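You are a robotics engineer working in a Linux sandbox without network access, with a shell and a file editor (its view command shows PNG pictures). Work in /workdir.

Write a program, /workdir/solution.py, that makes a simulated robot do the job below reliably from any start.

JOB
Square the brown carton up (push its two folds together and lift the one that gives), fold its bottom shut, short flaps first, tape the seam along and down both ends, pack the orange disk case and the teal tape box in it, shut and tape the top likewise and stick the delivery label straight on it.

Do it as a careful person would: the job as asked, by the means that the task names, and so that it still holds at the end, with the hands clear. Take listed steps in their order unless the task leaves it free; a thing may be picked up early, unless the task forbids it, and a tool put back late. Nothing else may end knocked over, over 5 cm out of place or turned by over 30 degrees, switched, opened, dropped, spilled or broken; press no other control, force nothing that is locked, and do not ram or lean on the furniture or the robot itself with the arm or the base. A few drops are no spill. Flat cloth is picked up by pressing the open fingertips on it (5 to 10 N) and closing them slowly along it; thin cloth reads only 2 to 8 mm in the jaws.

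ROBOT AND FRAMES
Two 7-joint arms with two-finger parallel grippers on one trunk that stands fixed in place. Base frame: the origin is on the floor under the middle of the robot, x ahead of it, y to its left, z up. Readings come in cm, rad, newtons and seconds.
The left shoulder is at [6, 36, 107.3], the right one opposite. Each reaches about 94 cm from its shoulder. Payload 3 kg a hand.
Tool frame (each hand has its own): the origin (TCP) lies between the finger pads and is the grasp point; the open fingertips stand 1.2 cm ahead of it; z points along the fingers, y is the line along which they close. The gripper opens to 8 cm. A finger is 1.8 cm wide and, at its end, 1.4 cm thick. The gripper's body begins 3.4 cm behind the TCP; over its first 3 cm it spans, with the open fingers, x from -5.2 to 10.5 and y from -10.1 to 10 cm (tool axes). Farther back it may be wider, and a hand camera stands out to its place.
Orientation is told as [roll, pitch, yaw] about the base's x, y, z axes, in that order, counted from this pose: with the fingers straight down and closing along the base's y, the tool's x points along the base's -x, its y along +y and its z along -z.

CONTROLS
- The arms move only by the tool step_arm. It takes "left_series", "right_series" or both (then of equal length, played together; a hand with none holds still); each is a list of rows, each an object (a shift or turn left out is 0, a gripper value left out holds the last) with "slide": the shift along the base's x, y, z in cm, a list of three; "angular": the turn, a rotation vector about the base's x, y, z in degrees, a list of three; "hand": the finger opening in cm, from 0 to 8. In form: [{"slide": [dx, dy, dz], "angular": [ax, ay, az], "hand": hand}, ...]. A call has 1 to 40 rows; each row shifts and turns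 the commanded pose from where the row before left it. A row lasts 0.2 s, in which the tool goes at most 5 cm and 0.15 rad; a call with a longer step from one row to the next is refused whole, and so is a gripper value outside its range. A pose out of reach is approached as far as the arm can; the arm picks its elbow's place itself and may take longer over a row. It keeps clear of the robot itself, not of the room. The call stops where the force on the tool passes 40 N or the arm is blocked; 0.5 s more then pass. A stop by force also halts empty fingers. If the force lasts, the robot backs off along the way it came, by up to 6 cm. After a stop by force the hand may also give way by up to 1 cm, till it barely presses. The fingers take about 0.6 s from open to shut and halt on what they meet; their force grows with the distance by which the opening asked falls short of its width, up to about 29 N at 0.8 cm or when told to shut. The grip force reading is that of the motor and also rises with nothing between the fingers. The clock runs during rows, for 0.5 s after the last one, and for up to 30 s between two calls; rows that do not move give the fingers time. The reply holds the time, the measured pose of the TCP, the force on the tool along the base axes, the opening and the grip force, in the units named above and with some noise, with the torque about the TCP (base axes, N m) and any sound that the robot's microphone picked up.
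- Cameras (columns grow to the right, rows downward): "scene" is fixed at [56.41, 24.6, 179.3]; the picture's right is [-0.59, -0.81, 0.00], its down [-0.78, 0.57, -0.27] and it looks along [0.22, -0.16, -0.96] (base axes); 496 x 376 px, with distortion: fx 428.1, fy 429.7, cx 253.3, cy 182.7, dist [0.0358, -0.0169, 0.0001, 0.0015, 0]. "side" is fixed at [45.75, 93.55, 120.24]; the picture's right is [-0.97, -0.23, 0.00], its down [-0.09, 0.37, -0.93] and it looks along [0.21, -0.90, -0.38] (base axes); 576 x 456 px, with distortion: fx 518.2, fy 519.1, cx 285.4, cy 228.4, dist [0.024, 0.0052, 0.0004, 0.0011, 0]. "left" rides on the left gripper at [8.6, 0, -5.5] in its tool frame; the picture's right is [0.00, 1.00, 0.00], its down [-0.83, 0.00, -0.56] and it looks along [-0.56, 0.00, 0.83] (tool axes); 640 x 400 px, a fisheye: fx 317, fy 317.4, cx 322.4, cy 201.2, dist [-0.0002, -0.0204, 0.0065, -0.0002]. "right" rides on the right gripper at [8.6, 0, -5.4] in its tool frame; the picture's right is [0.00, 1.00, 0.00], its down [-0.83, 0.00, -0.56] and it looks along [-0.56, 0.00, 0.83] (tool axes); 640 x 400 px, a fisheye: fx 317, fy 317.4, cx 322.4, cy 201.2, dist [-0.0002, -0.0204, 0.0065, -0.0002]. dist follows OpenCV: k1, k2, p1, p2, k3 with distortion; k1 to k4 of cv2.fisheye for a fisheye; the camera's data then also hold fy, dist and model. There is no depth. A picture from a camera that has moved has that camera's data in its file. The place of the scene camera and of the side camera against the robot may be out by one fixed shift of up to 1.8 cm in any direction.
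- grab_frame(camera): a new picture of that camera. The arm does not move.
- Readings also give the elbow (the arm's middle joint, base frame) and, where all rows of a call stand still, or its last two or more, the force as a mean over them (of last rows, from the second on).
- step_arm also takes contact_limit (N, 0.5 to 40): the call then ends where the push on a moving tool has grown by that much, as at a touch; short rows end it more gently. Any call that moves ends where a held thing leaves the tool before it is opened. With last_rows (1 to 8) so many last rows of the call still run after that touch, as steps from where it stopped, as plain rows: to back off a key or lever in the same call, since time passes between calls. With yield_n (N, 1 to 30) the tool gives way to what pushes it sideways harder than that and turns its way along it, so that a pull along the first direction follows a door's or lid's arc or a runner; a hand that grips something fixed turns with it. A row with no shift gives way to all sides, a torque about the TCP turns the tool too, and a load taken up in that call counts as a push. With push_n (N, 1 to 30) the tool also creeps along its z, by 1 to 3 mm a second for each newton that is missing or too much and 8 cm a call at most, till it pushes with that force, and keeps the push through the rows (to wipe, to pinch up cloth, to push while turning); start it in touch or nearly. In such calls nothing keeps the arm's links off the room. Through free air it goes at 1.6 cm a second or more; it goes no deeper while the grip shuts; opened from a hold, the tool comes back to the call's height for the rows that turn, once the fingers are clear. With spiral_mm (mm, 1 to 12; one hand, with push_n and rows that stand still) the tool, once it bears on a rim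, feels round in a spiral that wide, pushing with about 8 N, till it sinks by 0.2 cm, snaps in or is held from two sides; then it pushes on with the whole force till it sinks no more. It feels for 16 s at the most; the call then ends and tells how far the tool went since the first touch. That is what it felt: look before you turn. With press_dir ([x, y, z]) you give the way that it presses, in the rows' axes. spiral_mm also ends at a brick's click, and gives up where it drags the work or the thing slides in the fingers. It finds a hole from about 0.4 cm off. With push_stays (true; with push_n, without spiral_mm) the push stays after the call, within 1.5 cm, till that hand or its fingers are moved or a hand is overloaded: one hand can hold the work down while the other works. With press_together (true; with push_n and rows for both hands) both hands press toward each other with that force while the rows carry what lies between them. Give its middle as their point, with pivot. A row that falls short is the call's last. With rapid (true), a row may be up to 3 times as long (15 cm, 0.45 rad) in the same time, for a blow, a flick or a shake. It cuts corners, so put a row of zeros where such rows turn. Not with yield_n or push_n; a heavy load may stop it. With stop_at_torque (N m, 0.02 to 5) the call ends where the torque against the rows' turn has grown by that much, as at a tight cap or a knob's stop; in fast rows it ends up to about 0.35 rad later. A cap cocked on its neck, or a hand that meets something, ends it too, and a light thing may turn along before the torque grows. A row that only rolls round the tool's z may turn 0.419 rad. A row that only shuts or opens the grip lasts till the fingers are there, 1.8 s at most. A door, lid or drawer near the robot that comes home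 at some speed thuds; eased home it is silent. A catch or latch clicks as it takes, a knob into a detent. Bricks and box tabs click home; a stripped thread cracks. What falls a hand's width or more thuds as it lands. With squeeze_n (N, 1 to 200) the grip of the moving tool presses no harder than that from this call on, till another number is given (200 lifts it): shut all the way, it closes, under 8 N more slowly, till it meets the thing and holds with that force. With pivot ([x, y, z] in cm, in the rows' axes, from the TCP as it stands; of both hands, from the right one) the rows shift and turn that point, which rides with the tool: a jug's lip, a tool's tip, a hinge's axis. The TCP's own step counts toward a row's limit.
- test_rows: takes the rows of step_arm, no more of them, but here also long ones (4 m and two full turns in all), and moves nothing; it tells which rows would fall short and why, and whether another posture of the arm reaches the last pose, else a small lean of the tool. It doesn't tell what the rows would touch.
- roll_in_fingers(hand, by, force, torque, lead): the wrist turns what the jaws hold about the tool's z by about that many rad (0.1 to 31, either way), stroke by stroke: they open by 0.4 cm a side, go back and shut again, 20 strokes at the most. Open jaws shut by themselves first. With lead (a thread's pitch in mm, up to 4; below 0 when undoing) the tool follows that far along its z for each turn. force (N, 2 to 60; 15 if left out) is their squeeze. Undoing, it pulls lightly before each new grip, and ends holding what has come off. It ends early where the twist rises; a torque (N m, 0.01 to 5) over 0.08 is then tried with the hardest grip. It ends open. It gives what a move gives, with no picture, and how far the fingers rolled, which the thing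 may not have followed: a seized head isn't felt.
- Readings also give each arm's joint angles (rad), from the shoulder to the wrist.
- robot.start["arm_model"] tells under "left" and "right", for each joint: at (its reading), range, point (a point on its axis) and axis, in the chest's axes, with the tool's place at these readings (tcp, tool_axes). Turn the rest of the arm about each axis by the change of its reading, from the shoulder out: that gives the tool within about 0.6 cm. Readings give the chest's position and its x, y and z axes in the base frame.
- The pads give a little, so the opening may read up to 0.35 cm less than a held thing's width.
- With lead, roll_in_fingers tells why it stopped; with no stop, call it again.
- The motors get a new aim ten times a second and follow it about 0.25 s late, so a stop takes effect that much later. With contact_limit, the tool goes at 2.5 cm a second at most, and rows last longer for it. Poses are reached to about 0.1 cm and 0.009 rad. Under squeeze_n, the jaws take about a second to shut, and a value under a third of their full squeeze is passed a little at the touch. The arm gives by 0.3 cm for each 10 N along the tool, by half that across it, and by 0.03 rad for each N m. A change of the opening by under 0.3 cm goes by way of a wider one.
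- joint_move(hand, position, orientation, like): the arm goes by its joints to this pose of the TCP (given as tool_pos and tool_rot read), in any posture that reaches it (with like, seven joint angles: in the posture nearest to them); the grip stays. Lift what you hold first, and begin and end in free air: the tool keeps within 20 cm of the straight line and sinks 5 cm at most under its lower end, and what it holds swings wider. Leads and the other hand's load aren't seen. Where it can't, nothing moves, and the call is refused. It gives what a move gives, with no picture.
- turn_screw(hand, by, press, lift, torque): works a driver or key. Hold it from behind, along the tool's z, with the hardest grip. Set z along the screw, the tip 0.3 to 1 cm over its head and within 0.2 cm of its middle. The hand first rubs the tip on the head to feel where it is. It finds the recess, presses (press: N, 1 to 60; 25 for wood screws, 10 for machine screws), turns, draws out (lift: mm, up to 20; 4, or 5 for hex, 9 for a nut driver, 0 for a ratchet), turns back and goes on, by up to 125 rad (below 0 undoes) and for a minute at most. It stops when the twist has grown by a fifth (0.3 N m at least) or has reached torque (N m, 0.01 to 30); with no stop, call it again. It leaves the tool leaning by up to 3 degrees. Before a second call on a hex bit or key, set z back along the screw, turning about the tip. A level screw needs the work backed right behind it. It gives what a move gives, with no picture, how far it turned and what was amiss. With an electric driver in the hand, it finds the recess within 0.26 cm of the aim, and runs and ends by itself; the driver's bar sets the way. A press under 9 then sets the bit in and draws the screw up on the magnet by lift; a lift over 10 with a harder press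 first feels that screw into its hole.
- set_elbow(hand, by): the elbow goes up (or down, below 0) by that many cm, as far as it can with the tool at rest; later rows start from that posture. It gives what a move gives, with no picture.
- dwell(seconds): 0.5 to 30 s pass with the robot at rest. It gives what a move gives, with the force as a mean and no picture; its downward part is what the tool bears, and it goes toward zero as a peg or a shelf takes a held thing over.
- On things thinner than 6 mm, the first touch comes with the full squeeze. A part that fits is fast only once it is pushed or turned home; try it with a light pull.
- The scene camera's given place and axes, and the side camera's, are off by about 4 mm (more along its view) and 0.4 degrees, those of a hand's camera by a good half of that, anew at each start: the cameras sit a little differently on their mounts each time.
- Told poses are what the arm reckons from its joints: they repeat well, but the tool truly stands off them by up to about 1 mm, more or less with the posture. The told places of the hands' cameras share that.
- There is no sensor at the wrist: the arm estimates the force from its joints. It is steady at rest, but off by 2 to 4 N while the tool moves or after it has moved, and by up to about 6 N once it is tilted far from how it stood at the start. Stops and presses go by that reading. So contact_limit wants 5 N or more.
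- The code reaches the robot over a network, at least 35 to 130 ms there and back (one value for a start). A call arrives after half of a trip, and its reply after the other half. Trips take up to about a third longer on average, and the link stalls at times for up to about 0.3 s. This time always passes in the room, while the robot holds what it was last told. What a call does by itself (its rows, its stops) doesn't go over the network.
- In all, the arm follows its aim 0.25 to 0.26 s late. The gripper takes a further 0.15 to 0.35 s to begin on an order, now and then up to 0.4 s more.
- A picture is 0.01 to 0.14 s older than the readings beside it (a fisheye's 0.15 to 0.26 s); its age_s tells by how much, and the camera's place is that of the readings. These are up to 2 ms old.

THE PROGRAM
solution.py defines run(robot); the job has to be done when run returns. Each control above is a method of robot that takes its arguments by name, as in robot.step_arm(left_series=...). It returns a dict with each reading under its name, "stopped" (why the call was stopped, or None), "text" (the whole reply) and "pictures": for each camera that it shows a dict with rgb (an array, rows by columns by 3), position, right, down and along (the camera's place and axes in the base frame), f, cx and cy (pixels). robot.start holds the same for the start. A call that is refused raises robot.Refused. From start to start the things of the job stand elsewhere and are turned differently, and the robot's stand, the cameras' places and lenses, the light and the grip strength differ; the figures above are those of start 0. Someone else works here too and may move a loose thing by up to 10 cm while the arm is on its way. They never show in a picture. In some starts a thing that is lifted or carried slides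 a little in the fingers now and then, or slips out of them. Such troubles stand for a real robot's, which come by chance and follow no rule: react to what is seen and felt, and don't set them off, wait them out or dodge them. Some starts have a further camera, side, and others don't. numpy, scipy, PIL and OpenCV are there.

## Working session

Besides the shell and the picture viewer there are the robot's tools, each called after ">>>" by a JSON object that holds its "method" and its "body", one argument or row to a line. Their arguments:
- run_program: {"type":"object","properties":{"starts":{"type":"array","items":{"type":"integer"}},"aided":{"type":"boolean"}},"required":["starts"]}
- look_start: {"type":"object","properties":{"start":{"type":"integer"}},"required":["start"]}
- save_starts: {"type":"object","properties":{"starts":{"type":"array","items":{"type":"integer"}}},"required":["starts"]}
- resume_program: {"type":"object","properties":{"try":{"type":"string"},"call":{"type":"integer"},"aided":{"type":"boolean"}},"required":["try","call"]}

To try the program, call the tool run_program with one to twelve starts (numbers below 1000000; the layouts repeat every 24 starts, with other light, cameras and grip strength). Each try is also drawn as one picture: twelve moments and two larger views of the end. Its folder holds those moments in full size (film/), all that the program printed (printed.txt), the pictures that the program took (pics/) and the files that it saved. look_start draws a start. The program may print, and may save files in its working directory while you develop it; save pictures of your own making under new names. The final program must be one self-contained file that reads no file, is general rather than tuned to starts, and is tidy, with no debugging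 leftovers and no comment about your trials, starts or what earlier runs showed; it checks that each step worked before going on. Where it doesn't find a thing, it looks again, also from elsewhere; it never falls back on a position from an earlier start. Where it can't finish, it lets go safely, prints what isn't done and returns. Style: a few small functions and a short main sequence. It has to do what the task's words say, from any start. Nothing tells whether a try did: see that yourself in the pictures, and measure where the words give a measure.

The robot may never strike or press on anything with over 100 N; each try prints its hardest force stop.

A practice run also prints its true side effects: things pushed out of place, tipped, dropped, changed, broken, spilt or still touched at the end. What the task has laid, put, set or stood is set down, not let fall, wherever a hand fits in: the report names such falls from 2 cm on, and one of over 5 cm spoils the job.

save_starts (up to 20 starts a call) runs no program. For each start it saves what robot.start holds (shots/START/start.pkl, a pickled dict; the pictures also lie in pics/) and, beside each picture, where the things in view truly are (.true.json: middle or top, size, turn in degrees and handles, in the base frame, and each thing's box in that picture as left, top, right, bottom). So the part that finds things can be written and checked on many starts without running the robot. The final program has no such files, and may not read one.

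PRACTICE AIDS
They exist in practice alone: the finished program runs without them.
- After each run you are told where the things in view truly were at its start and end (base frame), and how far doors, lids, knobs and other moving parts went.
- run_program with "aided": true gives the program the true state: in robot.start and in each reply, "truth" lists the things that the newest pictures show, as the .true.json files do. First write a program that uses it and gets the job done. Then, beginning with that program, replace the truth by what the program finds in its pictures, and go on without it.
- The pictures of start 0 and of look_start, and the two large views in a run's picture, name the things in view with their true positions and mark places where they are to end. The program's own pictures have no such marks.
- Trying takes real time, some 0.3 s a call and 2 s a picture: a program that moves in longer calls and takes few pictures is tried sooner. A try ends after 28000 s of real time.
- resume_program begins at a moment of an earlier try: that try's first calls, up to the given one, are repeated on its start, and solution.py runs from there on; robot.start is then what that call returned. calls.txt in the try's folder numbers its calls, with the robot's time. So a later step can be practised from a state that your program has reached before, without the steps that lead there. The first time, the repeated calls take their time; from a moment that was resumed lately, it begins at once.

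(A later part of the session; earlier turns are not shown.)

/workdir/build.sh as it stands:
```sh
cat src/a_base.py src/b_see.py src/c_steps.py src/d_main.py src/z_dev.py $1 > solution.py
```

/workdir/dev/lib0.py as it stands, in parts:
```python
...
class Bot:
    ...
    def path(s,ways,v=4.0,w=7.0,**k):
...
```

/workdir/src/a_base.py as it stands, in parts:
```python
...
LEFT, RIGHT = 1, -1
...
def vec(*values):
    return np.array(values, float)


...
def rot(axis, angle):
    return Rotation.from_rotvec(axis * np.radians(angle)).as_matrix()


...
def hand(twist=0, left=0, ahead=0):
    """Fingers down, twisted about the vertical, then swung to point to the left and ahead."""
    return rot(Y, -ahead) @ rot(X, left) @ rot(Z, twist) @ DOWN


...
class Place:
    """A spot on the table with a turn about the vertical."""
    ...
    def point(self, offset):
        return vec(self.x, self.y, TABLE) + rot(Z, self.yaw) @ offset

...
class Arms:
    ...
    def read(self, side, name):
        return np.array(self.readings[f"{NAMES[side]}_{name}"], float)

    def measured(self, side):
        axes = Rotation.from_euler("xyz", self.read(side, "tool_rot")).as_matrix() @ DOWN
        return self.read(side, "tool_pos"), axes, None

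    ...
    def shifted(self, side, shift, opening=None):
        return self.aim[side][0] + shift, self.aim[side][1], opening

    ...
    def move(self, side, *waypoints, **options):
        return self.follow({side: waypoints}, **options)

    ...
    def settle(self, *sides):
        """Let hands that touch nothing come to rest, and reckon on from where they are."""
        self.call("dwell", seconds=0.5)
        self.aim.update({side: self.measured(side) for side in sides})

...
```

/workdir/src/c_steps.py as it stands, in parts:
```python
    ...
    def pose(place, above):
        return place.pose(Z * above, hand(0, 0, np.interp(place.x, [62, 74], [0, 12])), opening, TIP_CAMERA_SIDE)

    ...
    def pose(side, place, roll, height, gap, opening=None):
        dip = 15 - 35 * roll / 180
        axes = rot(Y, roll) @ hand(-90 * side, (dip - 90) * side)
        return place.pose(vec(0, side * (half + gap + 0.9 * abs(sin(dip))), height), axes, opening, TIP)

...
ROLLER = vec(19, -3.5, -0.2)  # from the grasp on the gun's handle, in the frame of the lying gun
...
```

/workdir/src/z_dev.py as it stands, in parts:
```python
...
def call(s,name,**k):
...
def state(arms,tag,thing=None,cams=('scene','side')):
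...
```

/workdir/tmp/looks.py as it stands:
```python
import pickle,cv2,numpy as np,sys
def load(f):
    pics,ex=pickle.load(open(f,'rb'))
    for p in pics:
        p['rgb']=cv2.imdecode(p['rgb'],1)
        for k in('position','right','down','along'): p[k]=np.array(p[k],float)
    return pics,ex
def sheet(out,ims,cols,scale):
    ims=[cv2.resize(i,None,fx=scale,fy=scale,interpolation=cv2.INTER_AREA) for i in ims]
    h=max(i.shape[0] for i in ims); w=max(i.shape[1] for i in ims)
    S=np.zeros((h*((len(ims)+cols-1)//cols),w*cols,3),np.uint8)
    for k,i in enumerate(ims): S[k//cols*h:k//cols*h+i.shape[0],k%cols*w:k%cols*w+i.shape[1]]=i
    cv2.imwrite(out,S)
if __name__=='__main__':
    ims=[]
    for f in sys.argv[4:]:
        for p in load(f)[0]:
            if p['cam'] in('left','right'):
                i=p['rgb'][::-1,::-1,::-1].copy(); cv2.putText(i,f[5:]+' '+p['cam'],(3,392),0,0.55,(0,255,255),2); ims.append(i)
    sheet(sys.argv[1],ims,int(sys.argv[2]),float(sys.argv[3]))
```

View /workdir/tmp/o.png

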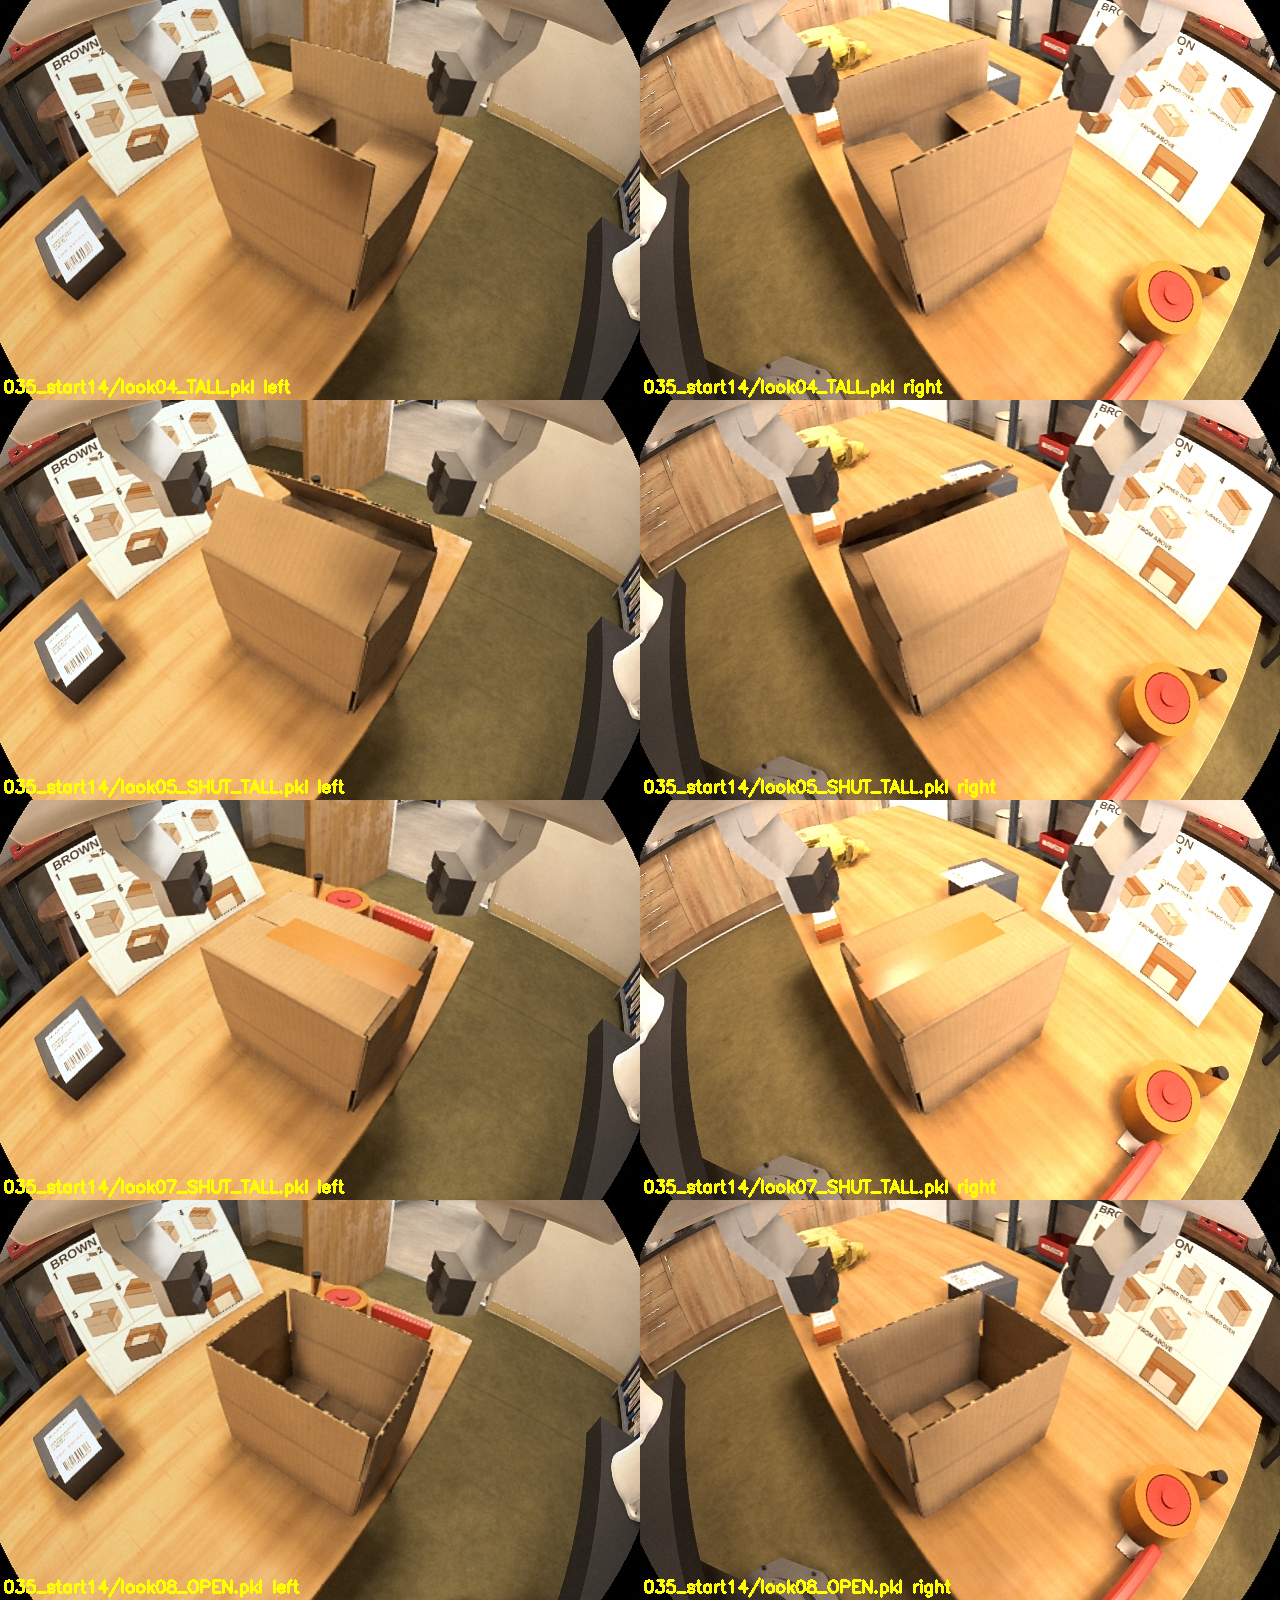

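```bash
cd /workdir; grep -c "heard" runs/0[12]*/printed.txt | grep -v ":0"; for r in 016 017 018 019 020 021 022 023 024 025 026; do echo "== $r"; grep -n -B1 -A1 "heard" runs/${r}_start14/printed.txt | cut -c1-170 | head -30; done
```

```text
runs/017_start14/printed.txt:6
runs/018_start14/printed.txt:8
runs/019_start14/printed.txt:4
runs/022_start14/printed.txt:2
runs/023_start14/printed.txt:5
== 016
== 017
53-   > right joints allow a turn about the tool's z of: [0.873, -5.411]
54:   > heard: rip
55-   > stops so far: 1, the hardest at 44 N
--
60-   > right joints allow a turn about the tool's z of: [0.873, -5.411]
61:   > heard: rip, rip
62-   > stops so far: 1, the hardest at 44 N
--
70-   > right joints allow a turn about the tool's z of: [0.873, -5.411]
71:   > heard: snap, rip
72-   > stops so far: 1, the hardest at 44 N
--
75-   > right joints allow a turn about the tool's z of: [0.873, -5.411]
76:   > heard: rip
77-   > stops so far: 1, the hardest at 44 N
--
85-   > right joints allow a turn about the tool's z of: [1.396, -5.061]
86:   > heard: rip
87-   > stops so far: 1, the hardest at 44 N
--
93-   > right joints allow a turn about the tool's z of: [1.222, -5.236]
94:   > heard: rip
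95-   > stops so far: 1, the hardest at 44 N
== 018
1-s0 mid 66.05 -8.09 87.40 | u 1.00 0.04 0.00 | w 0.00 -0.00 -1.00 | th 87.4 fb=90 ft=1 rb=96 Kb=90 Kt=1 lb=92
2:   > heard: rip <class 'str'>
3-wall t 184.7 | l p[58.32 -8.26 93.78] F[-1.5 -0.7 11.8] o3.95 | r p[80.84 -7.5 106.45] F[3.2 0.2 -4.0] o2.2
4:   > heard: rip <class 'str'>
5-wall up t 186.8 | l p[58.26 -8.29 93.77] F[-2.8 -0.5 12.2] o3.95 | r p[80.79 -7.51 110.59] F[4.3 -2.6 -2.3] o2.2
6-corner t 189.0 | l p[58.32 -8.26 93.79] F[-0.5 -1.0 12.4] o3.95 | r p[80.49 -7.47 112.4] F[1.7 0.5 -2.9] o2.2
7:   > heard: rip, rip <class 'str'>
8-top t 191.2 | l p[58.33 -8.25 93.79] F[0.3 -1.5 12.0] o3.95 | r p[74.1 -7.6 112.48] F[1.1 -0.7 5.2] o2.2
--
12-side t 198.9 | l p[66.03 -2.43 93.84] F[-2.1 -1.4 20.7] o7.94 | r p[74.06 -7.63 112.47] F[-1.1 -0.6 3.3] o2.2
13:   > heard: rip, rip, rip, rip, rip <class 'str'>
14-end t 207.2 | l p[66.03 -2.42 93.84] F[-2.0 -1.2 20.4] o7.94 | r p[44.38 -8.46 109.17] F[-3.0 -1.2 -1.3] o2.2
--
20-lean47 t 220.0 | l p[66.27 -2.26 93.83] F[1.6 0.0 21.4] o7.91 | r p[43.38 -8.4 103.25] F[0.8 -1.5 6.7] o2.9
21:   > heard: rip <class 'str'>
22-lean42 t 221.6 | l p[66.27 -2.26 93.83] F[2.6 0.0 20.7] o7.94 | r p[44.74 -8.42 104.28] F[-3.4 -0.7 8.8] o2.94
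23-lean37 t 223.3 | l p[66.27 -2.27 93.83] F[2.2 0.6 21.0] o7.94 | r p[46.15 -8.39 105.16] F[-1.2 -0.7 10.0] o3.04
24:   > heard: rip <class 'str'>
25-lean32 t 224.7 | l p[66.26 -2.26 93.83] F[2.4 0.2 20.8] o7.94 | r p[47.54 -8.36 105.95] F[-1.8 -1.4 14.1] o3.04
--
27-tilted mid 68.43 -7.79 87.39 | u 0.99 0.15 0.00 | w 0.00 0.00 -1.00 | th 87.5 fb=90 rb=96 Kb=90 Kt=-1 lb=92
28:   > heard: rip <class 'str'>
29-off t 227.4 | l p[66.27 -2.19 93.84] F[1.0 2.2 21.2] o7.94 | r p[43.31 -8.7 103.05] F[2.3 -3.5 17.3] o3.67
30-off mid 68.39 -7.70 87.40 | u 0.99 0.15 -0.00 | w -0.00 -0.00 -1.00 | th 87.5 fb=90 rb=96 Kb=90 lb=92
31:   > heard: snap <class 'str'>
32-off2 t 230.8 | l p[66.26 -2.26 93.86] F[0.2 1.5 21.8] o7.94 | r p[39.05 -8.84 110.31] F[0.1 -2.3 -3.9] o2.2
== 019
1:   > heard: rip, rip, rip, rip, rip
2-end t 206.1 | l p[66.05 -2.4 93.85] F[-2.4 -0.1 20.0] o7.94 | r p[49.09 -8.48 111.13] F[-1.0 0.3 3.7] o2.24
3-corner2 t 211.8 | l p[66.05 -2.41 93.85] F[-2.6 0.9 21.0] o7.94 | r p[39.55 -8.5 105.25] F[-0.2 -1.3 -3.3] o2.2
4:   > heard: rip
5-wall t 213.4 | l p[66.06 -2.41 93.85] F[-2.4 0.9 21.4] o7.94 | r p[40.85 -8.38 105.23] F[-6.5 -1.6 -4.7] o2.2
6:   > heard: rip
7-down t 215.9 | l p[66.06 -2.41 93.85] F[-2.5 1.0 20.7] o7.94 | r p[40.89 -8.43 100.92] F[-5.1 -2.8 -1.6] o2.2
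--
9-lean48 t 217.9 | l p[66.06 -2.41 93.85] F[-2.3 0.6 20.6] o7.94 | r p[42.71 -8.41 102.4] F[-2.9 -0.3 -4.7] o2.2
10:   > heard: snap
11-lean43 t 219.6 | l p[66.07 -2.39 93.85] F[-2.5 0.6 21.4] o7.94 | r p[44.11 -8.42 103.35] F[-2.3 -1.2 -4.1] o2.2
== 020
== 021
== 022
20-grip t 375.1 | l p[59.04 -8.85 89.35] F[-0.7 -1.7 2.9] o3.99 | r p[70.61 -40.54 77.99] F[-0.2 0.1 1.1] o2.2
21:   > heard: rip
22-wall t 386.6 | l p[58.96 -8.91 89.36] F[-3.0 -1.8 3.8] o3.99 | r p[81.41 -8.59 99.1] F[5.4 -1.1 -5.2] o2.2
--
28-side t 399.2 | l p[67.19 -1.87 90.42] F[-1.2 1.3 5.1] o8.01 | r p[74.59 -8.65 104.84] F[-1.0 -0.5 -2.9] o2.2
29:   > heard: snap
30-corner t 410.5 | l p[67.1 -1.95 90.78] F[-3.9 0.3 12.7] o8.01 | r p[40.07 -8.62 98.26] F[2.3 -0.4 2.6] o2.27
== 023
16-grip t 412.5 | l p[58.52 -8.92 86.33] F[-4.7 3.6 25.8] o3.95 | r p[70.47 -40.65 78.17] F[-2.0 -0.3 -2.4] o2.2
17:   > heard: rip
18-wall t 424.6 | l p[58.54 -8.95 86.33] F[-6.0 4.4 25.5] o3.95 | r p[80.84 -9.33 99.28] F[4.1 -1.8 -6.5] o2.2
19:   > heard: snap, rip, rip, rip
20-top t 429.8 | l p[58.54 -8.95 86.32] F[-4.6 3.3 24.8] o3.95 | r p[73.96 -9.11 105.39] F[0.5 1.1 4.4] o2.2
21-side t 436.7 | l p[66.34 -2.93 86.42] F[-7.4 2.3 28.4] o7.98 | r p[73.95 -9.14 105.37] F[0.6 -1.3 6.6] o2.2
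22:   > heard: rip, rip, rip, rip
23-corner t 448.0 | l p[66.37 -2.94 86.42] F[-6.2 2.8 29.0] o7.98 | r p[39.36 -8.62 98.36] F[0.3 -2.5 -4.4] o2.2
24:   > heard: rip, rip, snap, rip
25-down t 451.7 | l p[66.38 -2.94 86.42] F[-5.1 1.6 28.7] o7.98 | r p[40.62 -8.63 93.9] F[-5.1 0.1 -2.9] o2.2
26:   > heard: snap
27-cut t 454.9 | l p[66.39 -2.95 86.42] F[-4.0 1.0 27.5] o7.98 | r p[44.67 -8.78 97.0] F[-5.0 -3.2 -4.2] o2.24
== 024
== 025
== 026
```

```bash
cd /workdir; ls dev; grep -n "def tape" -B12 -A42 dev/lib3.py | cut -c1-220
```

```text
b_stub.py
cam.py
e1.py
e10.py
e11.py
e12.py
e13.py
e14.py
e15.py
e16.py
e17.py
e2.py
e3.py
e4.py
e5.py
e6.py
e7.py
e8.py
e9.py
ik.py
lib0.py
lib1.py
lib2.py
lib3.py
mock.py
64-    b.path({'left':[at(12,8),at(5.5)],'right':[(b.cmd['right'][0]-Y*10+Z*3,None,6),(None,None)]})
65-    for a in (45,55,67,80): b.go('left',*at(r*cosd(a)+0.2,2*(7.675-r*sind(a))+0.3*cosd(a)),v=0.3)
66-    b.go('left',*at(-0.1),v=0.3); b.show('held')
67-GT=V(-19,3.5,0.2); TG=np.diag([-1.,1,-1])
68-def take_gun(b,gun):
69-    b.path({'right':[gun.pose(GT+Z*22,TG,6),gun.pose(GT+Z*2.9,TG)]})
70-    b.go('right',g=0,squeeze_n=200); b.show('grip')
71-    b.path({'right':[gun.pose(GT+Z*8,TG),gun.pose(GT+Z*33,TG)]},v=3)
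72-def put_gun(b,gun):
73-    b.path({'right':[gun.pose(GT+Z*33,TG),gun.pose(GT+Z*4.5,TG)]},v=3,w=6)
74-    b.go('right',*gun.pose(GT+Z*2.7,TG),v=0.4); b.show('gun down')
75-    b.go('right',g=6); b.go('right',*gun.pose(GT+Z*25,TG))
76:def tape(b,box,top):
77-    def gun(x,z,lean,y=0):
78-        gx=X*sind(lean)-Z*cosd(lean); G=np.column_stack([gx,np.cross(-Y,gx),-Y])
79-        return box.pose(V(x,y,top+z)+G@GT,G@TG)
80-    def roll(*way,**k): return b.path({'right':[gun(*w) for w in way]},**k)
81-    wall=12.1
82-    roll((wall+3,8,0,-10),(wall+2,-2,0),(wall+1,-4.4,0),v=3,w=6)
83-    roll((wall-0.9,-4.4,0),v=0.3); b.show('wall')
84-    roll((wall-0.9,-0.8,0),*[(10.85+cosd(a),sind(a),0) for a in (0,30,60,90)],(4.5,0.75,0),v=0.6); b.show('top')
85-    side=lambda y,h:box.pose((0,y,top+h),hand(-90,-45),8,LOW)
86-    p=b.cmd['left'][0]
87-    b.path({'left':[(p+Z*2,None),(p+Z*4+Y*16,None,8),side(12,5),side(5.5,2)]})
88-    b.go('left',*side(5.5,-0.25),v=0.4); b.show('side')
89-    roll((0,0.75,10),(-7,0.6,25),(-10.6,0.6,30),(-11.5,1.2,35),(-13,0.5,50),(-13,-0.6,55),v=0.8); b.show('corner')
90-    roll((-wall+0.5,-0.6,55),(-wall+0.5,-4.4,55),v=0.4); b.show('down')
91-    roll((-wall+0.5,-4.4,48),(-wall+0.5,-4.4,40),v=0.4,w=3); b.show('cut')
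92-    roll((-wall-3,-4.4,40),(-wall-4,8,30),(-wall,12,10,-22),v=2.5)
93-    b.path({'left':[side(5.5,2),side(14,14)]},v=2)
```

```bash
cd /workdir; grep -v "^   > \(right j\|left j\|stops\|chest\)" runs/017_start14/printed.txt | cut -c1-200 | sed -n 14,60p; echo; sed -n '/^def run/,$p' runs/017_start14/solution.py | cut -c1-220; echo ======; grep -n "def gun_pose" -A40 runs/018_start14/solution.py | cut -c1-220 | head -5;  tail -45 runs/018_start14/solution.py | cut -c1-220
```

```text
left_elbow: [24.0, 23.5, 131.5]
right_tool_pos: [80.81, -7.79, 106.22]
right_tool_rot: [1.347, 1.543, -0.23]
right_contact_force: [3.2, 0.1, -4.4]
right_wrist_torque: [0.42, -0.78, -0.17]
right_opening: 2.2
right_grip_force: 34.0
right_joint angles: [-0.302, 1.0, 0.719, 1.199, 1.1, 1.169, 1.103]
right_elbow: [36.21, -39.71, 119.19]
right joints allow a turn about the tool's z of: [0.873, -5.236]
chest position: [-0.01, 0.01, 107.29]
chest axes: [[1.0, 0.0, 0.0002], [0.0, 1.0, 0.0], [-0.0002, 0.0, 1.0]]
stops so far: 1, the hardest at 44 N
   > heard: rip
wall up t 186.7 | l p[58.26 -8.29 93.78] F[-2.8 -0.3 12.5] o3.95 | r p[80.82 -7.81 110.31] F[3.9 -2.4 -2.8] o2.2
corner t 188.9 | l p[58.35 -8.27 93.78] F[-0.5 -1.1 12.1] o3.95 | r p[80.46 -7.73 112.31] F[2.3 1.2 -0.8] o2.2
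   > heard: rip, rip
top t 191.1 | l p[58.35 -8.26 93.78] F[0.6 -1.6 11.8] o3.95 | r p[74.58 -7.89 112.49] F[0.3 0.4 3.6] o2.2
A t 193.2 | l p[58.34 -8.26 93.78] F[0.1 -1.5 11.6] o3.95 | r p[74.65 -7.93 117.18] F[-2.1 0.0 -5.8] o2.2
A mid 66.05 -8.10 87.40 | u 1.00 0.04 0.00 | w 0.00 0.00 -1.00 | th 87.4 fb=90 ft=1 rb=96 Kb=90 Kt=1 lb=92
   > heard: snap, rip
press t 196.6 | l p[58.35 -8.25 93.78] F[0.6 -1.2 11.7] o3.95 | r p[79.63 -7.73 112.46] F[0.7 -1.3 15.1] o2.2
   > heard: rip
rolled t 201.1 | l p[58.34 -8.24 93.77] F[0.4 -1.7 11.7] o3.95 | r p[74.7 -7.78 112.47] F[3.2 0.6 16.6] o2.2
B t 203.4 | l p[58.34 -8.26 93.78] F[-1.4 -1.6 12.6] o3.95 | r p[77.11 -7.89 117.23] F[-1.8 -1.0 -4.5] o2.2
B mid 66.05 -8.10 87.40 | u 1.00 0.04 0.00 | w 0.00 0.00 -1.00 | th 87.4 fb=90 ft=1 rb=96 Kb=90 Kt=1 lb=92
   > heard: rip
press t 207.0 | l p[58.35 -8.2 93.77] F[0.2 0.8 11.3] o3.95 | r p[72.92 -7.61 112.4] F[-3.8 -2.8 14.4] o2.2
rolled t 210.7 | l p[58.34 -8.23 93.77] F[0.2 0.2 11.3] o3.95 | r p[70.0 -7.76 112.13] F[1.2 -0.9 9.9] o2.24
   > heard: rip
C t 213.0 | l p[58.34 -8.24 93.77] F[-0.6 0.7 12.0] o3.95 | r p[70.35 -7.88 117.31] F[-0.9 -1.6 -3.0] o2.2
C mid 66.05 -8.09 87.40 | u 1.00 0.04 0.00 | w 0.00 -0.00 -1.00 | th 87.4 fb=90 ft=1 rb=96 Kb=90 Kt=1 lb=92

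def run(robot):
    b=Bot(robot)
    c,C,th,fl=state(b,'s0'); top=92.4
    b.go('right',b.cmd['right'][0]-Y*8); hold(b,c,92.2); c,C,th,fl=state(b,'s1'); b.snap('s1','left')
    pick_gun(b,V(89.8,-43.4,77.9),2)
    P=lambda x,z:V(c[0]+x,c[1]+0.35+x*0.045,top+z)
    far=10.85+1.25
    b.path({'right':[gp(P(far+3,8)-Y*10,0),gp(P(far+2,-2),0),gp(P(far+1,-5),0)]},v=3,w=5)
    def look(n):
        b.show(n); state(b,n); b.snap(n,'scene')
    b.go('right',*gp(P(far-1.0,-5),0),v=0.3); b.show('wall'); print(b.last['text'])
    b.go('right',*gp(P(far-1.0,-0.8),0),v=0.6); b.show('wall up')
    b.path({'right':[gp(P(10.85+1.0*np.cos(a),1.1*np.sin(a)),0) for a in np.radians([0,20,40,60,80,90])]},v=0.4); b.show('corner')
    b.go('right',*gp(P(5,1.0),0),v=0.8); b.show('top')
    b.go('right',*gp(P(5,6),0),v=0.8); look('A')
    for n,lean,d in (('B',0,0.9),('C',20,0.9)):
        b.path({'right':[gp(P(10,6),lean),gp(P(10,2),lean)]})
        b.go('right',*gp(P(10,1.25-d),lean),v=0.3); b.show('press'); b.call('dwell',seconds=1)
        b.go('right',*gp(P(5 if lean<10 else 7,1.25-d),lean),v=0.5); b.show('rolled')
        b.go('right',*gp(P(7.5,6),lean),v=0.8); look(n)
======
    both(b,[sides(c,4,zh+4,40),sides(c,14,zh+12,40)],v=2); return state(b,'l3')
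def gunR(gx,gz): return np.column_stack([gx,np.cross(gz,gx),gz])
GT=V(-19,3.5,0.2); TG=np.diag([-1.,1,-1])
def gp(p,lean):
    gx=-Z*np.cos(np.radians(lean))+X*np.sin(np.radians(lean)); G=gunR(gx,-Y)
    return p+G@GT,G@TG
def pick_gun(b,roller,yaw):
    G0=rot(Z,yaw); p=roller+G0@GT; R=G0@TG
    b.path({'right':[(b.cmd['right'][0]-Y*10+Z*4,None,6),(p+Z*18,R),(p,R)]})
    b.go('right',g=0,squeeze_n=200); b.show('grip')
    b.go('right',p+Z*8,v=1.5)
    b.go('right',p+Z*30,v=3)
def hold(b,c,zh,dx=-8.3,r=5.8):
    R=rot(Y,-15)@R0
    at=lambda h,g=None:tipped(V(c[0]+dx,c[1],zh+h),R,LOW)+(g,)
    b.path({'left':[(b.cmd['left'][0]+Z*4,None,8),at(10),at(5.5)]})
    for a in (45,55,67,80):
        t=np.radians(a)
        b.path({'left':[at(r*np.cos(t)+0.2,2*(7.675-r*np.sin(t))+0.3*np.cos(t))]},v=0.3)
    b.go('left',*at(-0.3),v=0.3); b.show('held')
def run(robot):
    b=Bot(robot)
    c,C,th,fl=state(b,'s0'); top=92.4
    P=lambda x,z:V(c[0]+x,c[1]+0.35+x*0.04,top+z)
    far=10.85+1.25
    def look(n,*cams):
        b.show(n); state(b,n); b.snap(n,*cams) if cams else 0
    b.path({'right':[gp(P(far+3,8)-Y*10,0),gp(P(far+2,-2),0),gp(P(far+1,-5),0)]},v=3,w=5)
    b.go('right',*gp(P(far-1.0,-5),0),v=0.3); b.show('wall')
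    b.go('right',*gp(P(far-1.0,-0.8),0),v=0.6); b.show('wall up')
    b.path({'right':[gp(P(10.85+1.0*np.cos(a),1.0*np.sin(a)),0) for a in np.radians([0,20,40,60,80,90])]},v=0.4); b.show('corner')
    b.go('right',*gp(P(4.5,0.75),0),v=0.8); look('top')
    side=lambda out,h,g=None:tipped(V(c[0],c[1]+out,top+h),side_hand(1,45),LOW)+(g,)
    p=b.cmd['left'][0]
    b.path({'left':[(p+Z*2,None),(p+Z*4+Y*16,None,8),side(12,5),side(5.5,2)]}); look('free')
    b.go('left',*side(5.5,-0.45),v=0.4); b.show('side')
    b.path({'right':[gp(P(0,0.75),10),gp(P(-10.85,0.75),45)]},v=0.8); look('end')
    b.path({'right':[gp(P(-10.85-0.7*np.sin(a),0.9*np.cos(a)),45+a*20/1.57) for a in np.radians([20,40,60,80,90])]},v=0.4); b.show('corner2')
    b.go('right',*gp(P(-far+0.7,-5),65),v=0.6); look('down')
    for lean in (55,47,42,37,32):
        t=np.radians(lean); blade=-1.3*np.sin(t)+2.65*np.cos(t)
        b.go('right',*gp(P(-10.85-max(1.25,blade)+0.7,-5),lean),v=0.4,w=3); b.show(f'lean{lean}')
    look('tilted')
    b.go('right',*gp(P(-far-4,-8),32),v=0.6); look('off')
    b.go('right',*gp(P(-far-8,0),32),v=1); look('off2')
```

```bash
cd /workdir; ls runs/017_start14 runs/018_start14/pics runs/019_start14/pics runs/023_start14/pics runs/026_start14/pics | tr '\n' ' '; cut -c1-200 runs/023_start14/printed.txt | head -40
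```

```text
runs/017_start14: A_scene.pkl A_scene.png A_side.pkl A_side.png B_scene.pkl B_scene.png B_side.pkl B_side.png C_scene.pkl C_scene.png C_side.pkl C_side.png calls.txt film film.png pics printed.txt s0_side.pkl s0_side.png s1_left.pkl s1_left.png s1_side.pkl s1_side.png solution.py  runs/018_start14/pics: 136_side.json 136_side.png 143_side.json 143_side.png 146_side.json 146_side.png 150_side.json 150_side.png 153_side.json 153_side.png 160_side.json 160_side.png 162_side.json 162_side.png 164_side.json 164_side.png  runs/019_start14/pics: 155_side.json 155_side.png 167_side.json 167_side.png 172_side.json 172_side.png 173_left.json 173_left.png 174_scene.json 174_scene.png 177_left.json 177_left.png  runs/023_start14/pics: 226_left.json 226_left.png 227_side.json 227_side.png 230_side.json 230_side.png 232_side.json 232_side.png 235_side.json 235_side.png 238_side.json 238_side.png 240_side.json 240_side.png 242_side.json 242_side.png 246_side.json 246_side.png 248_side.json 248_side.png 251_side.json 251_side.png 255_side.json 255_side.png 262_side.json 262_side.png 284_side.json 284_side.png 285_scene.json 285_scene.png  runs/026_start14/pics: 317_right.json 317_right.png 320_right.json 320_right.png 323_right.json 323_right.png 325_right.json 325_right.png 327_right.json 327_right.png 329_right.json 329_right.png 331_right.json 331_right.png 344_right.json 344_right.png s0 mid 66.43 -7.94 80.00 | u -1.00 -0.00 -0.00 | w -0.00 0.00 1.00 | th 87.4 fb=90 ft=-50 rb=93 rt=-24 Kb=90 Kt=-51 lb=90 lt=-20
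deep t 343.8 | l p[52.95 -7.62 82.25] F[3.1 -0.8 3.0] o8.01 | r p[79.57 -8.12 83.29] F[-5.0 0.7 2.0] o8.01
fs0 mid 66.30 -8.00 80.00 | u -1.00 0.00 -0.00 | w -0.00 0.00 1.00 | th 87.4 fb=90 ft=-50 rb=93 rt=161 Kb=90 Kt=-51 lb=90 lt=167
r mid 66.20 -8.05 80.00 | u -1.00 -0.00 -0.00 | w -0.00 0.00 1.00 | th 87.4 fb=90 ft=-48 rb=93 rt=92 Kb=90 Kt=-51 lb=90 lt=92
r5 mid 66.20 -8.05 80.00 | u -1.00 -0.00 -0.00 | w -0.00 0.00 1.00 | th 87.4 fb=90 ft=-48 rb=93 rt=92 Kb=90 Kt=-51 lb=90 lt=92
fs4 mid 66.20 -8.06 80.00 | u -1.00 0.00 -0.00 | w -0.00 -0.00 1.00 | th 87.4 fb=90 ft=-50 rb=93 rt=161 Kb=90 Kt=-51 lb=90 lt=168
r mid 66.20 -8.10 80.00 | u -1.00 0.00 -0.00 | w -0.00 0.00 1.00 | th 87.4 fb=90 ft=-48 rb=93 rt=96 Kb=90 Kt=-51 lb=90 lt=100
r5 mid 66.20 -8.10 80.00 | u -1.00 0.00 -0.00 | w -0.00 0.00 1.00 | th 87.4 fb=90 ft=-48 rb=93 rt=96 Kb=90 Kt=-51 lb=90 lt=100
fs8 mid 66.20 -8.11 80.00 | u -1.00 0.00 -0.00 | w -0.00 0.00 1.00 | th 87.4 fb=90 ft=-50 rb=93 rt=161 Kb=90 Kt=-51 lb=90 lt=169
shorts mid 66.17 -8.19 80.00 | u -1.00 -0.00 -0.00 | w -0.00 -0.00 1.00 | th 87.4 fb=90 ft=-49 rb=93 rt=98 Kb=90 Kt=-51 lb=90 lt=103
long t 389.4 | l p[66.44 -4.6 86.44] F[-4.9 8.2 18.0] o7.03 | r p[66.07 -11.51 86.89] F[0.4 -4.4 4.7] o7.0
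fl0 mid 66.15 -8.90 80.00 | u -1.00 -0.00 0.00 | w 0.00 0.00 1.00 | th 87.4 fb=90 ft=86 rb=93 rt=98 Kb=90 Kt=90 lb=90 lt=103
longs mid 66.12 -8.90 80.00 | u -1.00 -0.00 -0.00 | w -0.00 -0.00 1.00 | th 87.4 fb=90 ft=37 rb=93 rt=98 Kb=90 Kt=42 lb=90 lt=103
held t 406.0 | l p[58.51 -8.91 86.33] F[-4.4 3.9 25.6] o3.95 | r p[65.97 -35.23 101.62] F[-0.6 -0.8 -1.1] o5.98
held mid 66.10 -8.74 80.00 | u -1.00 0.01 0.00 | w 0.00 -0.00 1.00 | th 87.4 fb=90 ft=91 rb=93 rt=98 Kb=90 Kt=90 lb=90 lt=103
grip t 412.5 | l p[58.52 -8.92 86.33] F[-4.7 3.6 25.8] o3.95 | r p[70.47 -40.65 78.17] F[-2.0 -0.3 -2.4] o2.2
   > heard: rip
wall t 424.6 | l p[58.54 -8.95 86.33] F[-6.0 4.4 25.5] o3.95 | r p[80.84 -9.33 99.28] F[4.1 -1.8 -6.5] o2.2
   > heard: snap, rip, rip, rip
top t 429.8 | l p[58.54 -8.95 86.32] F[-4.6 3.3 24.8] o3.95 | r p[73.96 -9.11 105.39] F[0.5 1.1 4.4] o2.2
side t 436.7 | l p[66.34 -2.93 86.42] F[-7.4 2.3 28.4] o7.98 | r p[73.95 -9.14 105.37] F[0.6 -1.3 6.6] o2.2
   > heard: rip, rip, rip, rip
corner t 448.0 | l p[66.37 -2.94 86.42] F[-6.2 2.8 29.0] o7.98 | r p[39.36 -8.62 98.36] F[0.3 -2.5 -4.4] o2.2
   > heard: rip, rip, snap, rip
down t 451.7 | l p[66.38 -2.94 86.42] F[-5.1 1.6 28.7] o7.98 | r p[40.62 -8.63 93.9] F[-5.1 0.1 -2.9] o2.2
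   > heard: snap
cut t 454.9 | l p[66.39 -2.95 86.42] F[-4.0 1.0 27.5] o7.98 | r p[44.67 -8.78 97.0] F[-5.0 -3.2 -4.2] o2.24
gun down t 471.1 | l p[66.48 5.53 99.43] F[-1.6 0.4 0.5] o7.94 | r p[70.58 -40.93 78.17] F[-1.2 1.7 1.1] o2.2
end mid 66.15 -8.75 80.00 | u -1.00 0.01 -0.00 | w -0.00 0.00 1.00 | th 87.5 fb=90 ft=91 rb=93 rt=98 Kb=90 Kt=90 lb=90 lt=102
```

```bash
cd /workdir; cat > tmp/z.py <<'E'
import sys; sys.path.insert(0,'tmp')
from looks import *
ims=[]
for f,boxes in (('runs/035_start14/look07_SHUT_TALL.pkl',((290,110,450,320),(180,110,340,320))),('runs/035_start14/look08_OPEN.pkl',((290,110,450,320),(180,110,340,320)))):
    for p,(a,b,c,d) in zip(load(f)[0],boxes):
        i=p['rgb'][::-1,::-1,::-1][b:d,a:c]
        i=(255*(i/255.)**0.6).astype(np.uint8)
        ims.append(cv2.resize(i,None,fx=2.2,fy=2.2,interpolation=cv2.INTER_CUBIC))
sheet('tmp/o.png',ims,4,1)
print(list(load('runs/035_start14/look07_SHUT_TALL.pkl')[1]['T']))
E
python3 tmp/z.py; grep -n "heard" -B22 runs/035_start14/texts.txt | grep "heard\|time_s" | cut -c1-200
```

```text
['brown carton', 'orange disk case', 'brown carton inside', 'teal tape box', 'delivery label', 'brown carton front bottom flap', 'brown carton back bottom flap', 'brown carton left bottom flap', 'brown carton back wall', 'brown carton left wall', 'brown carton right bottom flap', 'brown carton front top flap', 'brown carton back top flap', 'brown carton left top flap', 'brown carton right wall', 'brown carton right top flap']
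1097-#71 time_s: 265.6
1117:heard: rip
1138-#73 time_s: 275.7
1158:heard: snap, rip
1179-#75 time_s: 286.2
1199:heard: rip, rip, rip, rip
1240-#78 time_s: 295.8
1260:heard: rip, snap
```

View /workdir/tmp/o.png

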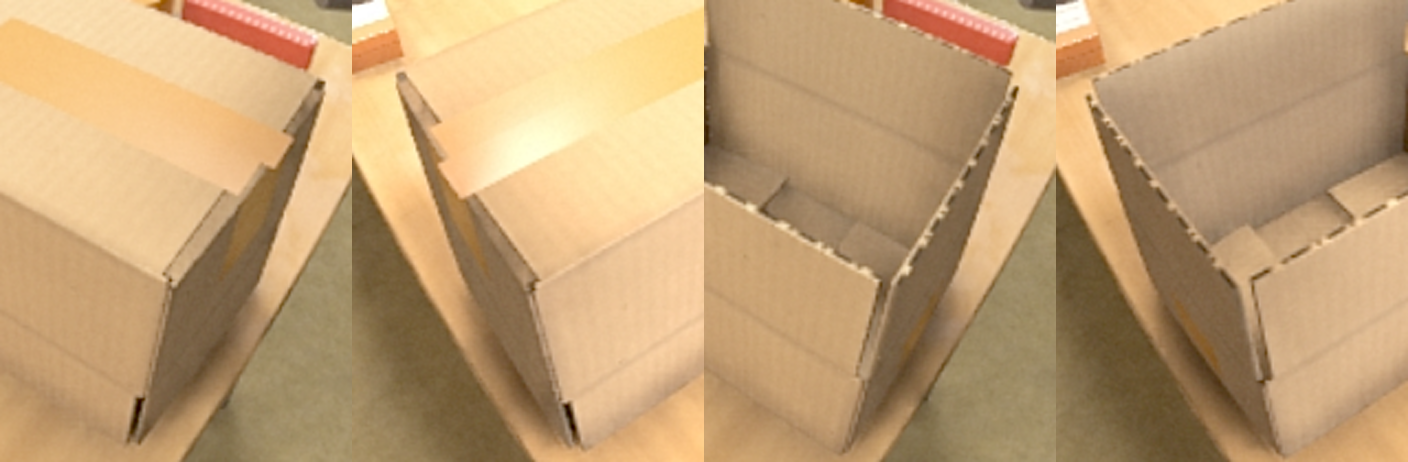

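```bash
cd /workdir; awk '/^#(6[39]|7[0-9]) /{p=1} /^#(64|80) /{p=0} p' runs/035_start14/texts.txt | grep "^#\|right_tool\|right_contact\|right_wrist\|heard\|right_grip" | tr '\n' ' ' | sed 's/#/\n#/g; s/right_//g' | cut -c1-260; echo; cut -c1-170 runs/018_start14/printed.txt | head -14
```

```text
#63 time_s: 245.2 tool_pos: [70.98, -40.52, 107.94] tool_rot: [-0.002, 0.012, 0.034] contact_force: [-1.7, 1.7, -5.8] wrist_torque: [-0.28, 0.15, 0.07] grip_force: 34.5 
#69 time_s: 257.1 tool_pos: [70.98, -40.52, 107.99] tool_rot: [0.0, 0.002, 0.035] contact_force: [-0.8, 2.7, -5.2] wrist_torque: [-0.19, 0.25, 0.0] grip_force: 34.4 
#70 time_s: 263.6 tool_pos: [81.73, -10.34, 107.22] tool_rot: [2.341, 1.565, 0.768] contact_force: [-0.5, -0.8, -1.8] wrist_torque: [-0.06, 0.11, -0.26] grip_force: 34.3 
#71 time_s: 265.6 tool_pos: [79.95, -10.34, 107.14] tool_rot: [1.583, 1.546, 0.007] contact_force: [5.8, -2.1, -5.0] wrist_torque: [0.19, -0.59, 0.1] grip_force: 33.4 heard: rip 
#72 time_s: 270.7 tool_pos: [73.1, -10.33, 112.23] tool_rot: [-2.948, 1.571, 1.763] contact_force: [1.2, -0.7, -4.0] wrist_torque: [0.31, 0.24, 0.13] grip_force: 34.0 
#73 time_s: 275.7 tool_pos: [73.07, -10.35, 112.34] tool_rot: [-2.1, 1.565, 2.611] contact_force: [0.3, -0.6, 2.0] wrist_torque: [0.09, 0.4, 0.04] grip_force: 33.9 heard: snap, rip 
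#74 time_s: 277.6 tool_pos: [73.05, -10.34, 112.34] tool_rot: [-2.14, 1.567, 2.571] contact_force: [0.8, -0.4, 0.6] wrist_torque: [0.11, 0.26, -0.07] grip_force: 34.0 
#75 time_s: 286.2 tool_pos: [43.56, -10.34, 110.08] tool_rot: [1.573, 0.879, -0.002] contact_force: [-0.9, -0.6, -2.8] wrist_torque: [-0.04, 0.36, -0.07] grip_force: 34.0 heard: rip, rip, rip, rip 
#76 time_s: 289.1 tool_pos: [38.5, -10.34, 105.51] tool_rot: [1.569, 0.611, -0.004] contact_force: [-0.7, 0.2, -5.4] wrist_torque: [0.24, 0.37, 0.16] grip_force: 34.4 
#77 time_s: 292.5 tool_pos: [39.87, -10.37, 101.7] tool_rot: [1.578, 0.621, 0.004] contact_force: [-1.4, -1.6, -4.3] wrist_torque: [0.1, 0.84, 0.22] grip_force: 33.8 
#78 time_s: 295.8 tool_pos: [43.87, -10.38, 104.74] tool_rot: [1.578, 0.888, 0.007] contact_force: [-2.8, -0.2, -7.5] wrist_torque: [0.17, 0.87, -0.04] grip_force: 34.6 heard: rip, snap 
#79 time_s: 300.2 tool_pos: [53.11, -32.37, 123.6] tool_rot: [1.572, 1.389, 0.0] contact_force: [-0.2, -0.2, -4.2] wrist_torque: [-0.03, 0.33, -0.01] grip_force: 33.5 

s0 mid 66.05 -8.09 87.40 | u 1.00 0.04 0.00 | w 0.00 -0.00 -1.00 | th 87.4 fb=90 ft=1 rb=96 Kb=90 Kt=1 lb=92
   > heard: rip <class 'str'>
wall t 184.7 | l p[58.32 -8.26 93.78] F[-1.5 -0.7 11.8] o3.95 | r p[80.84 -7.5 106.45] F[3.2 0.2 -4.0] o2.2
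   > heard: rip <class 'str'>
wall up t 186.8 | l p[58.26 -8.29 93.77] F[-2.8 -0.5 12.2] o3.95 | r p[80.79 -7.51 110.59] F[4.3 -2.6 -2.3] o2.2
corner t 189.0 | l p[58.32 -8.26 93.79] F[-0.5 -1.0 12.4] o3.95 | r p[80.49 -7.47 112.4] F[1.7 0.5 -2.9] o2.2
   > heard: rip, rip <class 'str'>
top t 191.2 | l p[58.33 -8.25 93.79] F[0.3 -1.5 12.0] o3.95 | r p[74.1 -7.6 112.48] F[1.1 -0.7 5.2] o2.2
top mid 66.05 -8.09 87.40 | u 1.00 0.04 0.00 | w 0.00 -0.00 -1.00 | th 87.4 fb=90 ft=1 rb=96 Kb=90 Kt=1 lb=92
free t 196.6 | l p[65.98 -2.35 95.32] F[-1.2 -1.1 0.3] o7.94 | r p[74.05 -7.64 112.47] F[-1.1 -0.6 4.0] o2.2
free mid 66.05 -8.09 87.40 | u 1.00 0.04 -0.00 | w -0.00 0.00 -1.00 | th 87.4 fb=90 rb=96 Kb=90 Kt=1 lb=92
side t 198.9 | l p[66.03 -2.43 93.84] F[-2.1 -1.4 20.7] o7.94 | r p[74.06 -7.63 112.47] F[-1.1 -0.6 3.3] o2.2
   > heard: rip, rip, rip, rip, rip <class 'str'>
end t 207.2 | l p[66.03 -2.42 93.84] F[-2.0 -1.2 20.4] o7.94 | r p[44.38 -8.46 109.17] F[-3.0 -1.2 -1.3] o2.2
```

```bash
cd /workdir; cat > ex/t1.py <<'E'
def job(arms):
    box=Place(65.08,-10.1,0); top=17.4
    def roller(x, z, lean, y=0):
        gun = rot(Y, 90 - lean) @ rot(X, 90)
        return box.pose(vec(x, y, top + z) - gun @ ROLLER, gun @ hand())
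    def go(*w,**k):
        arms.heard=''
        arms.move(RIGHT,roller(*w),**k)
        p,R,_=arms.measured(RIGHT); q=p+R@hand().T@ROLLER-box.point(Z*top)
        print(w,'roller',q.round(2),'F',arms.read(RIGHT,'contact_force'),'Ty',arms.read(RIGHT,'wrist_torque')[1],'o',arms.read(RIGHT,'opening'),'FL',arms.read(LEFT,'contact_force'),arms.heard.strip())
    wall=12.1
    go(wall+2,2,0,-15,step=3,turn=6); go(wall+2,-2,0,step=3); go(wall+1,-4.8,0)
    for d in (0,0.3,0.5,0.7,0.9,1.1,1.3): go(round(wall-d,2),-4.8,0,step=0.3)
    state(arms,'pressed',cams=('scene',))
    for z in (-4,-3,-2,-1.2): go(10.8,z,0,step=0.6)
    state(arms,'up',cams=('scene',))
    for x,z in ((11.3,-0.3),(11.4,0.5),(11.1,1.2),(10.2,1.4)): go(x,z,0,step=0.6)
    go(10.2,-0.5,0,step=0.1,contact_limit=6)
    z=arms.aim[RIGHT][0][2]-roller(0,0,0)[0][2]; z=round(z,2)
    for x,dz in ((10.2,0.15),(9,0.2),(7,0.3),(4.5,0.3)): go(x,round(z-dz,2),0,step=0.6)
    arms.move(LEFT, arms.shifted(LEFT, Z * 2), arms.shifted(LEFT, Z * 4 + Y * 16, 8))
    go(4.5,round(z-0.3,2),0)
    arms.move(LEFT, Place(78,14).pose(Z*22,hand(-90,-30),8))
    arms.settle(LEFT); arms.call('grab_frame',camera='left')
E
sh build.sh ex/t1.py; sed -n 123,127p runs/035_start14/calls.txt
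```

```text
123 253.8 s step_arm
124 255.4 s step_arm
125 257.1 s step_arm
126 263.6 s step_arm
127 265.6 s step_arm
```

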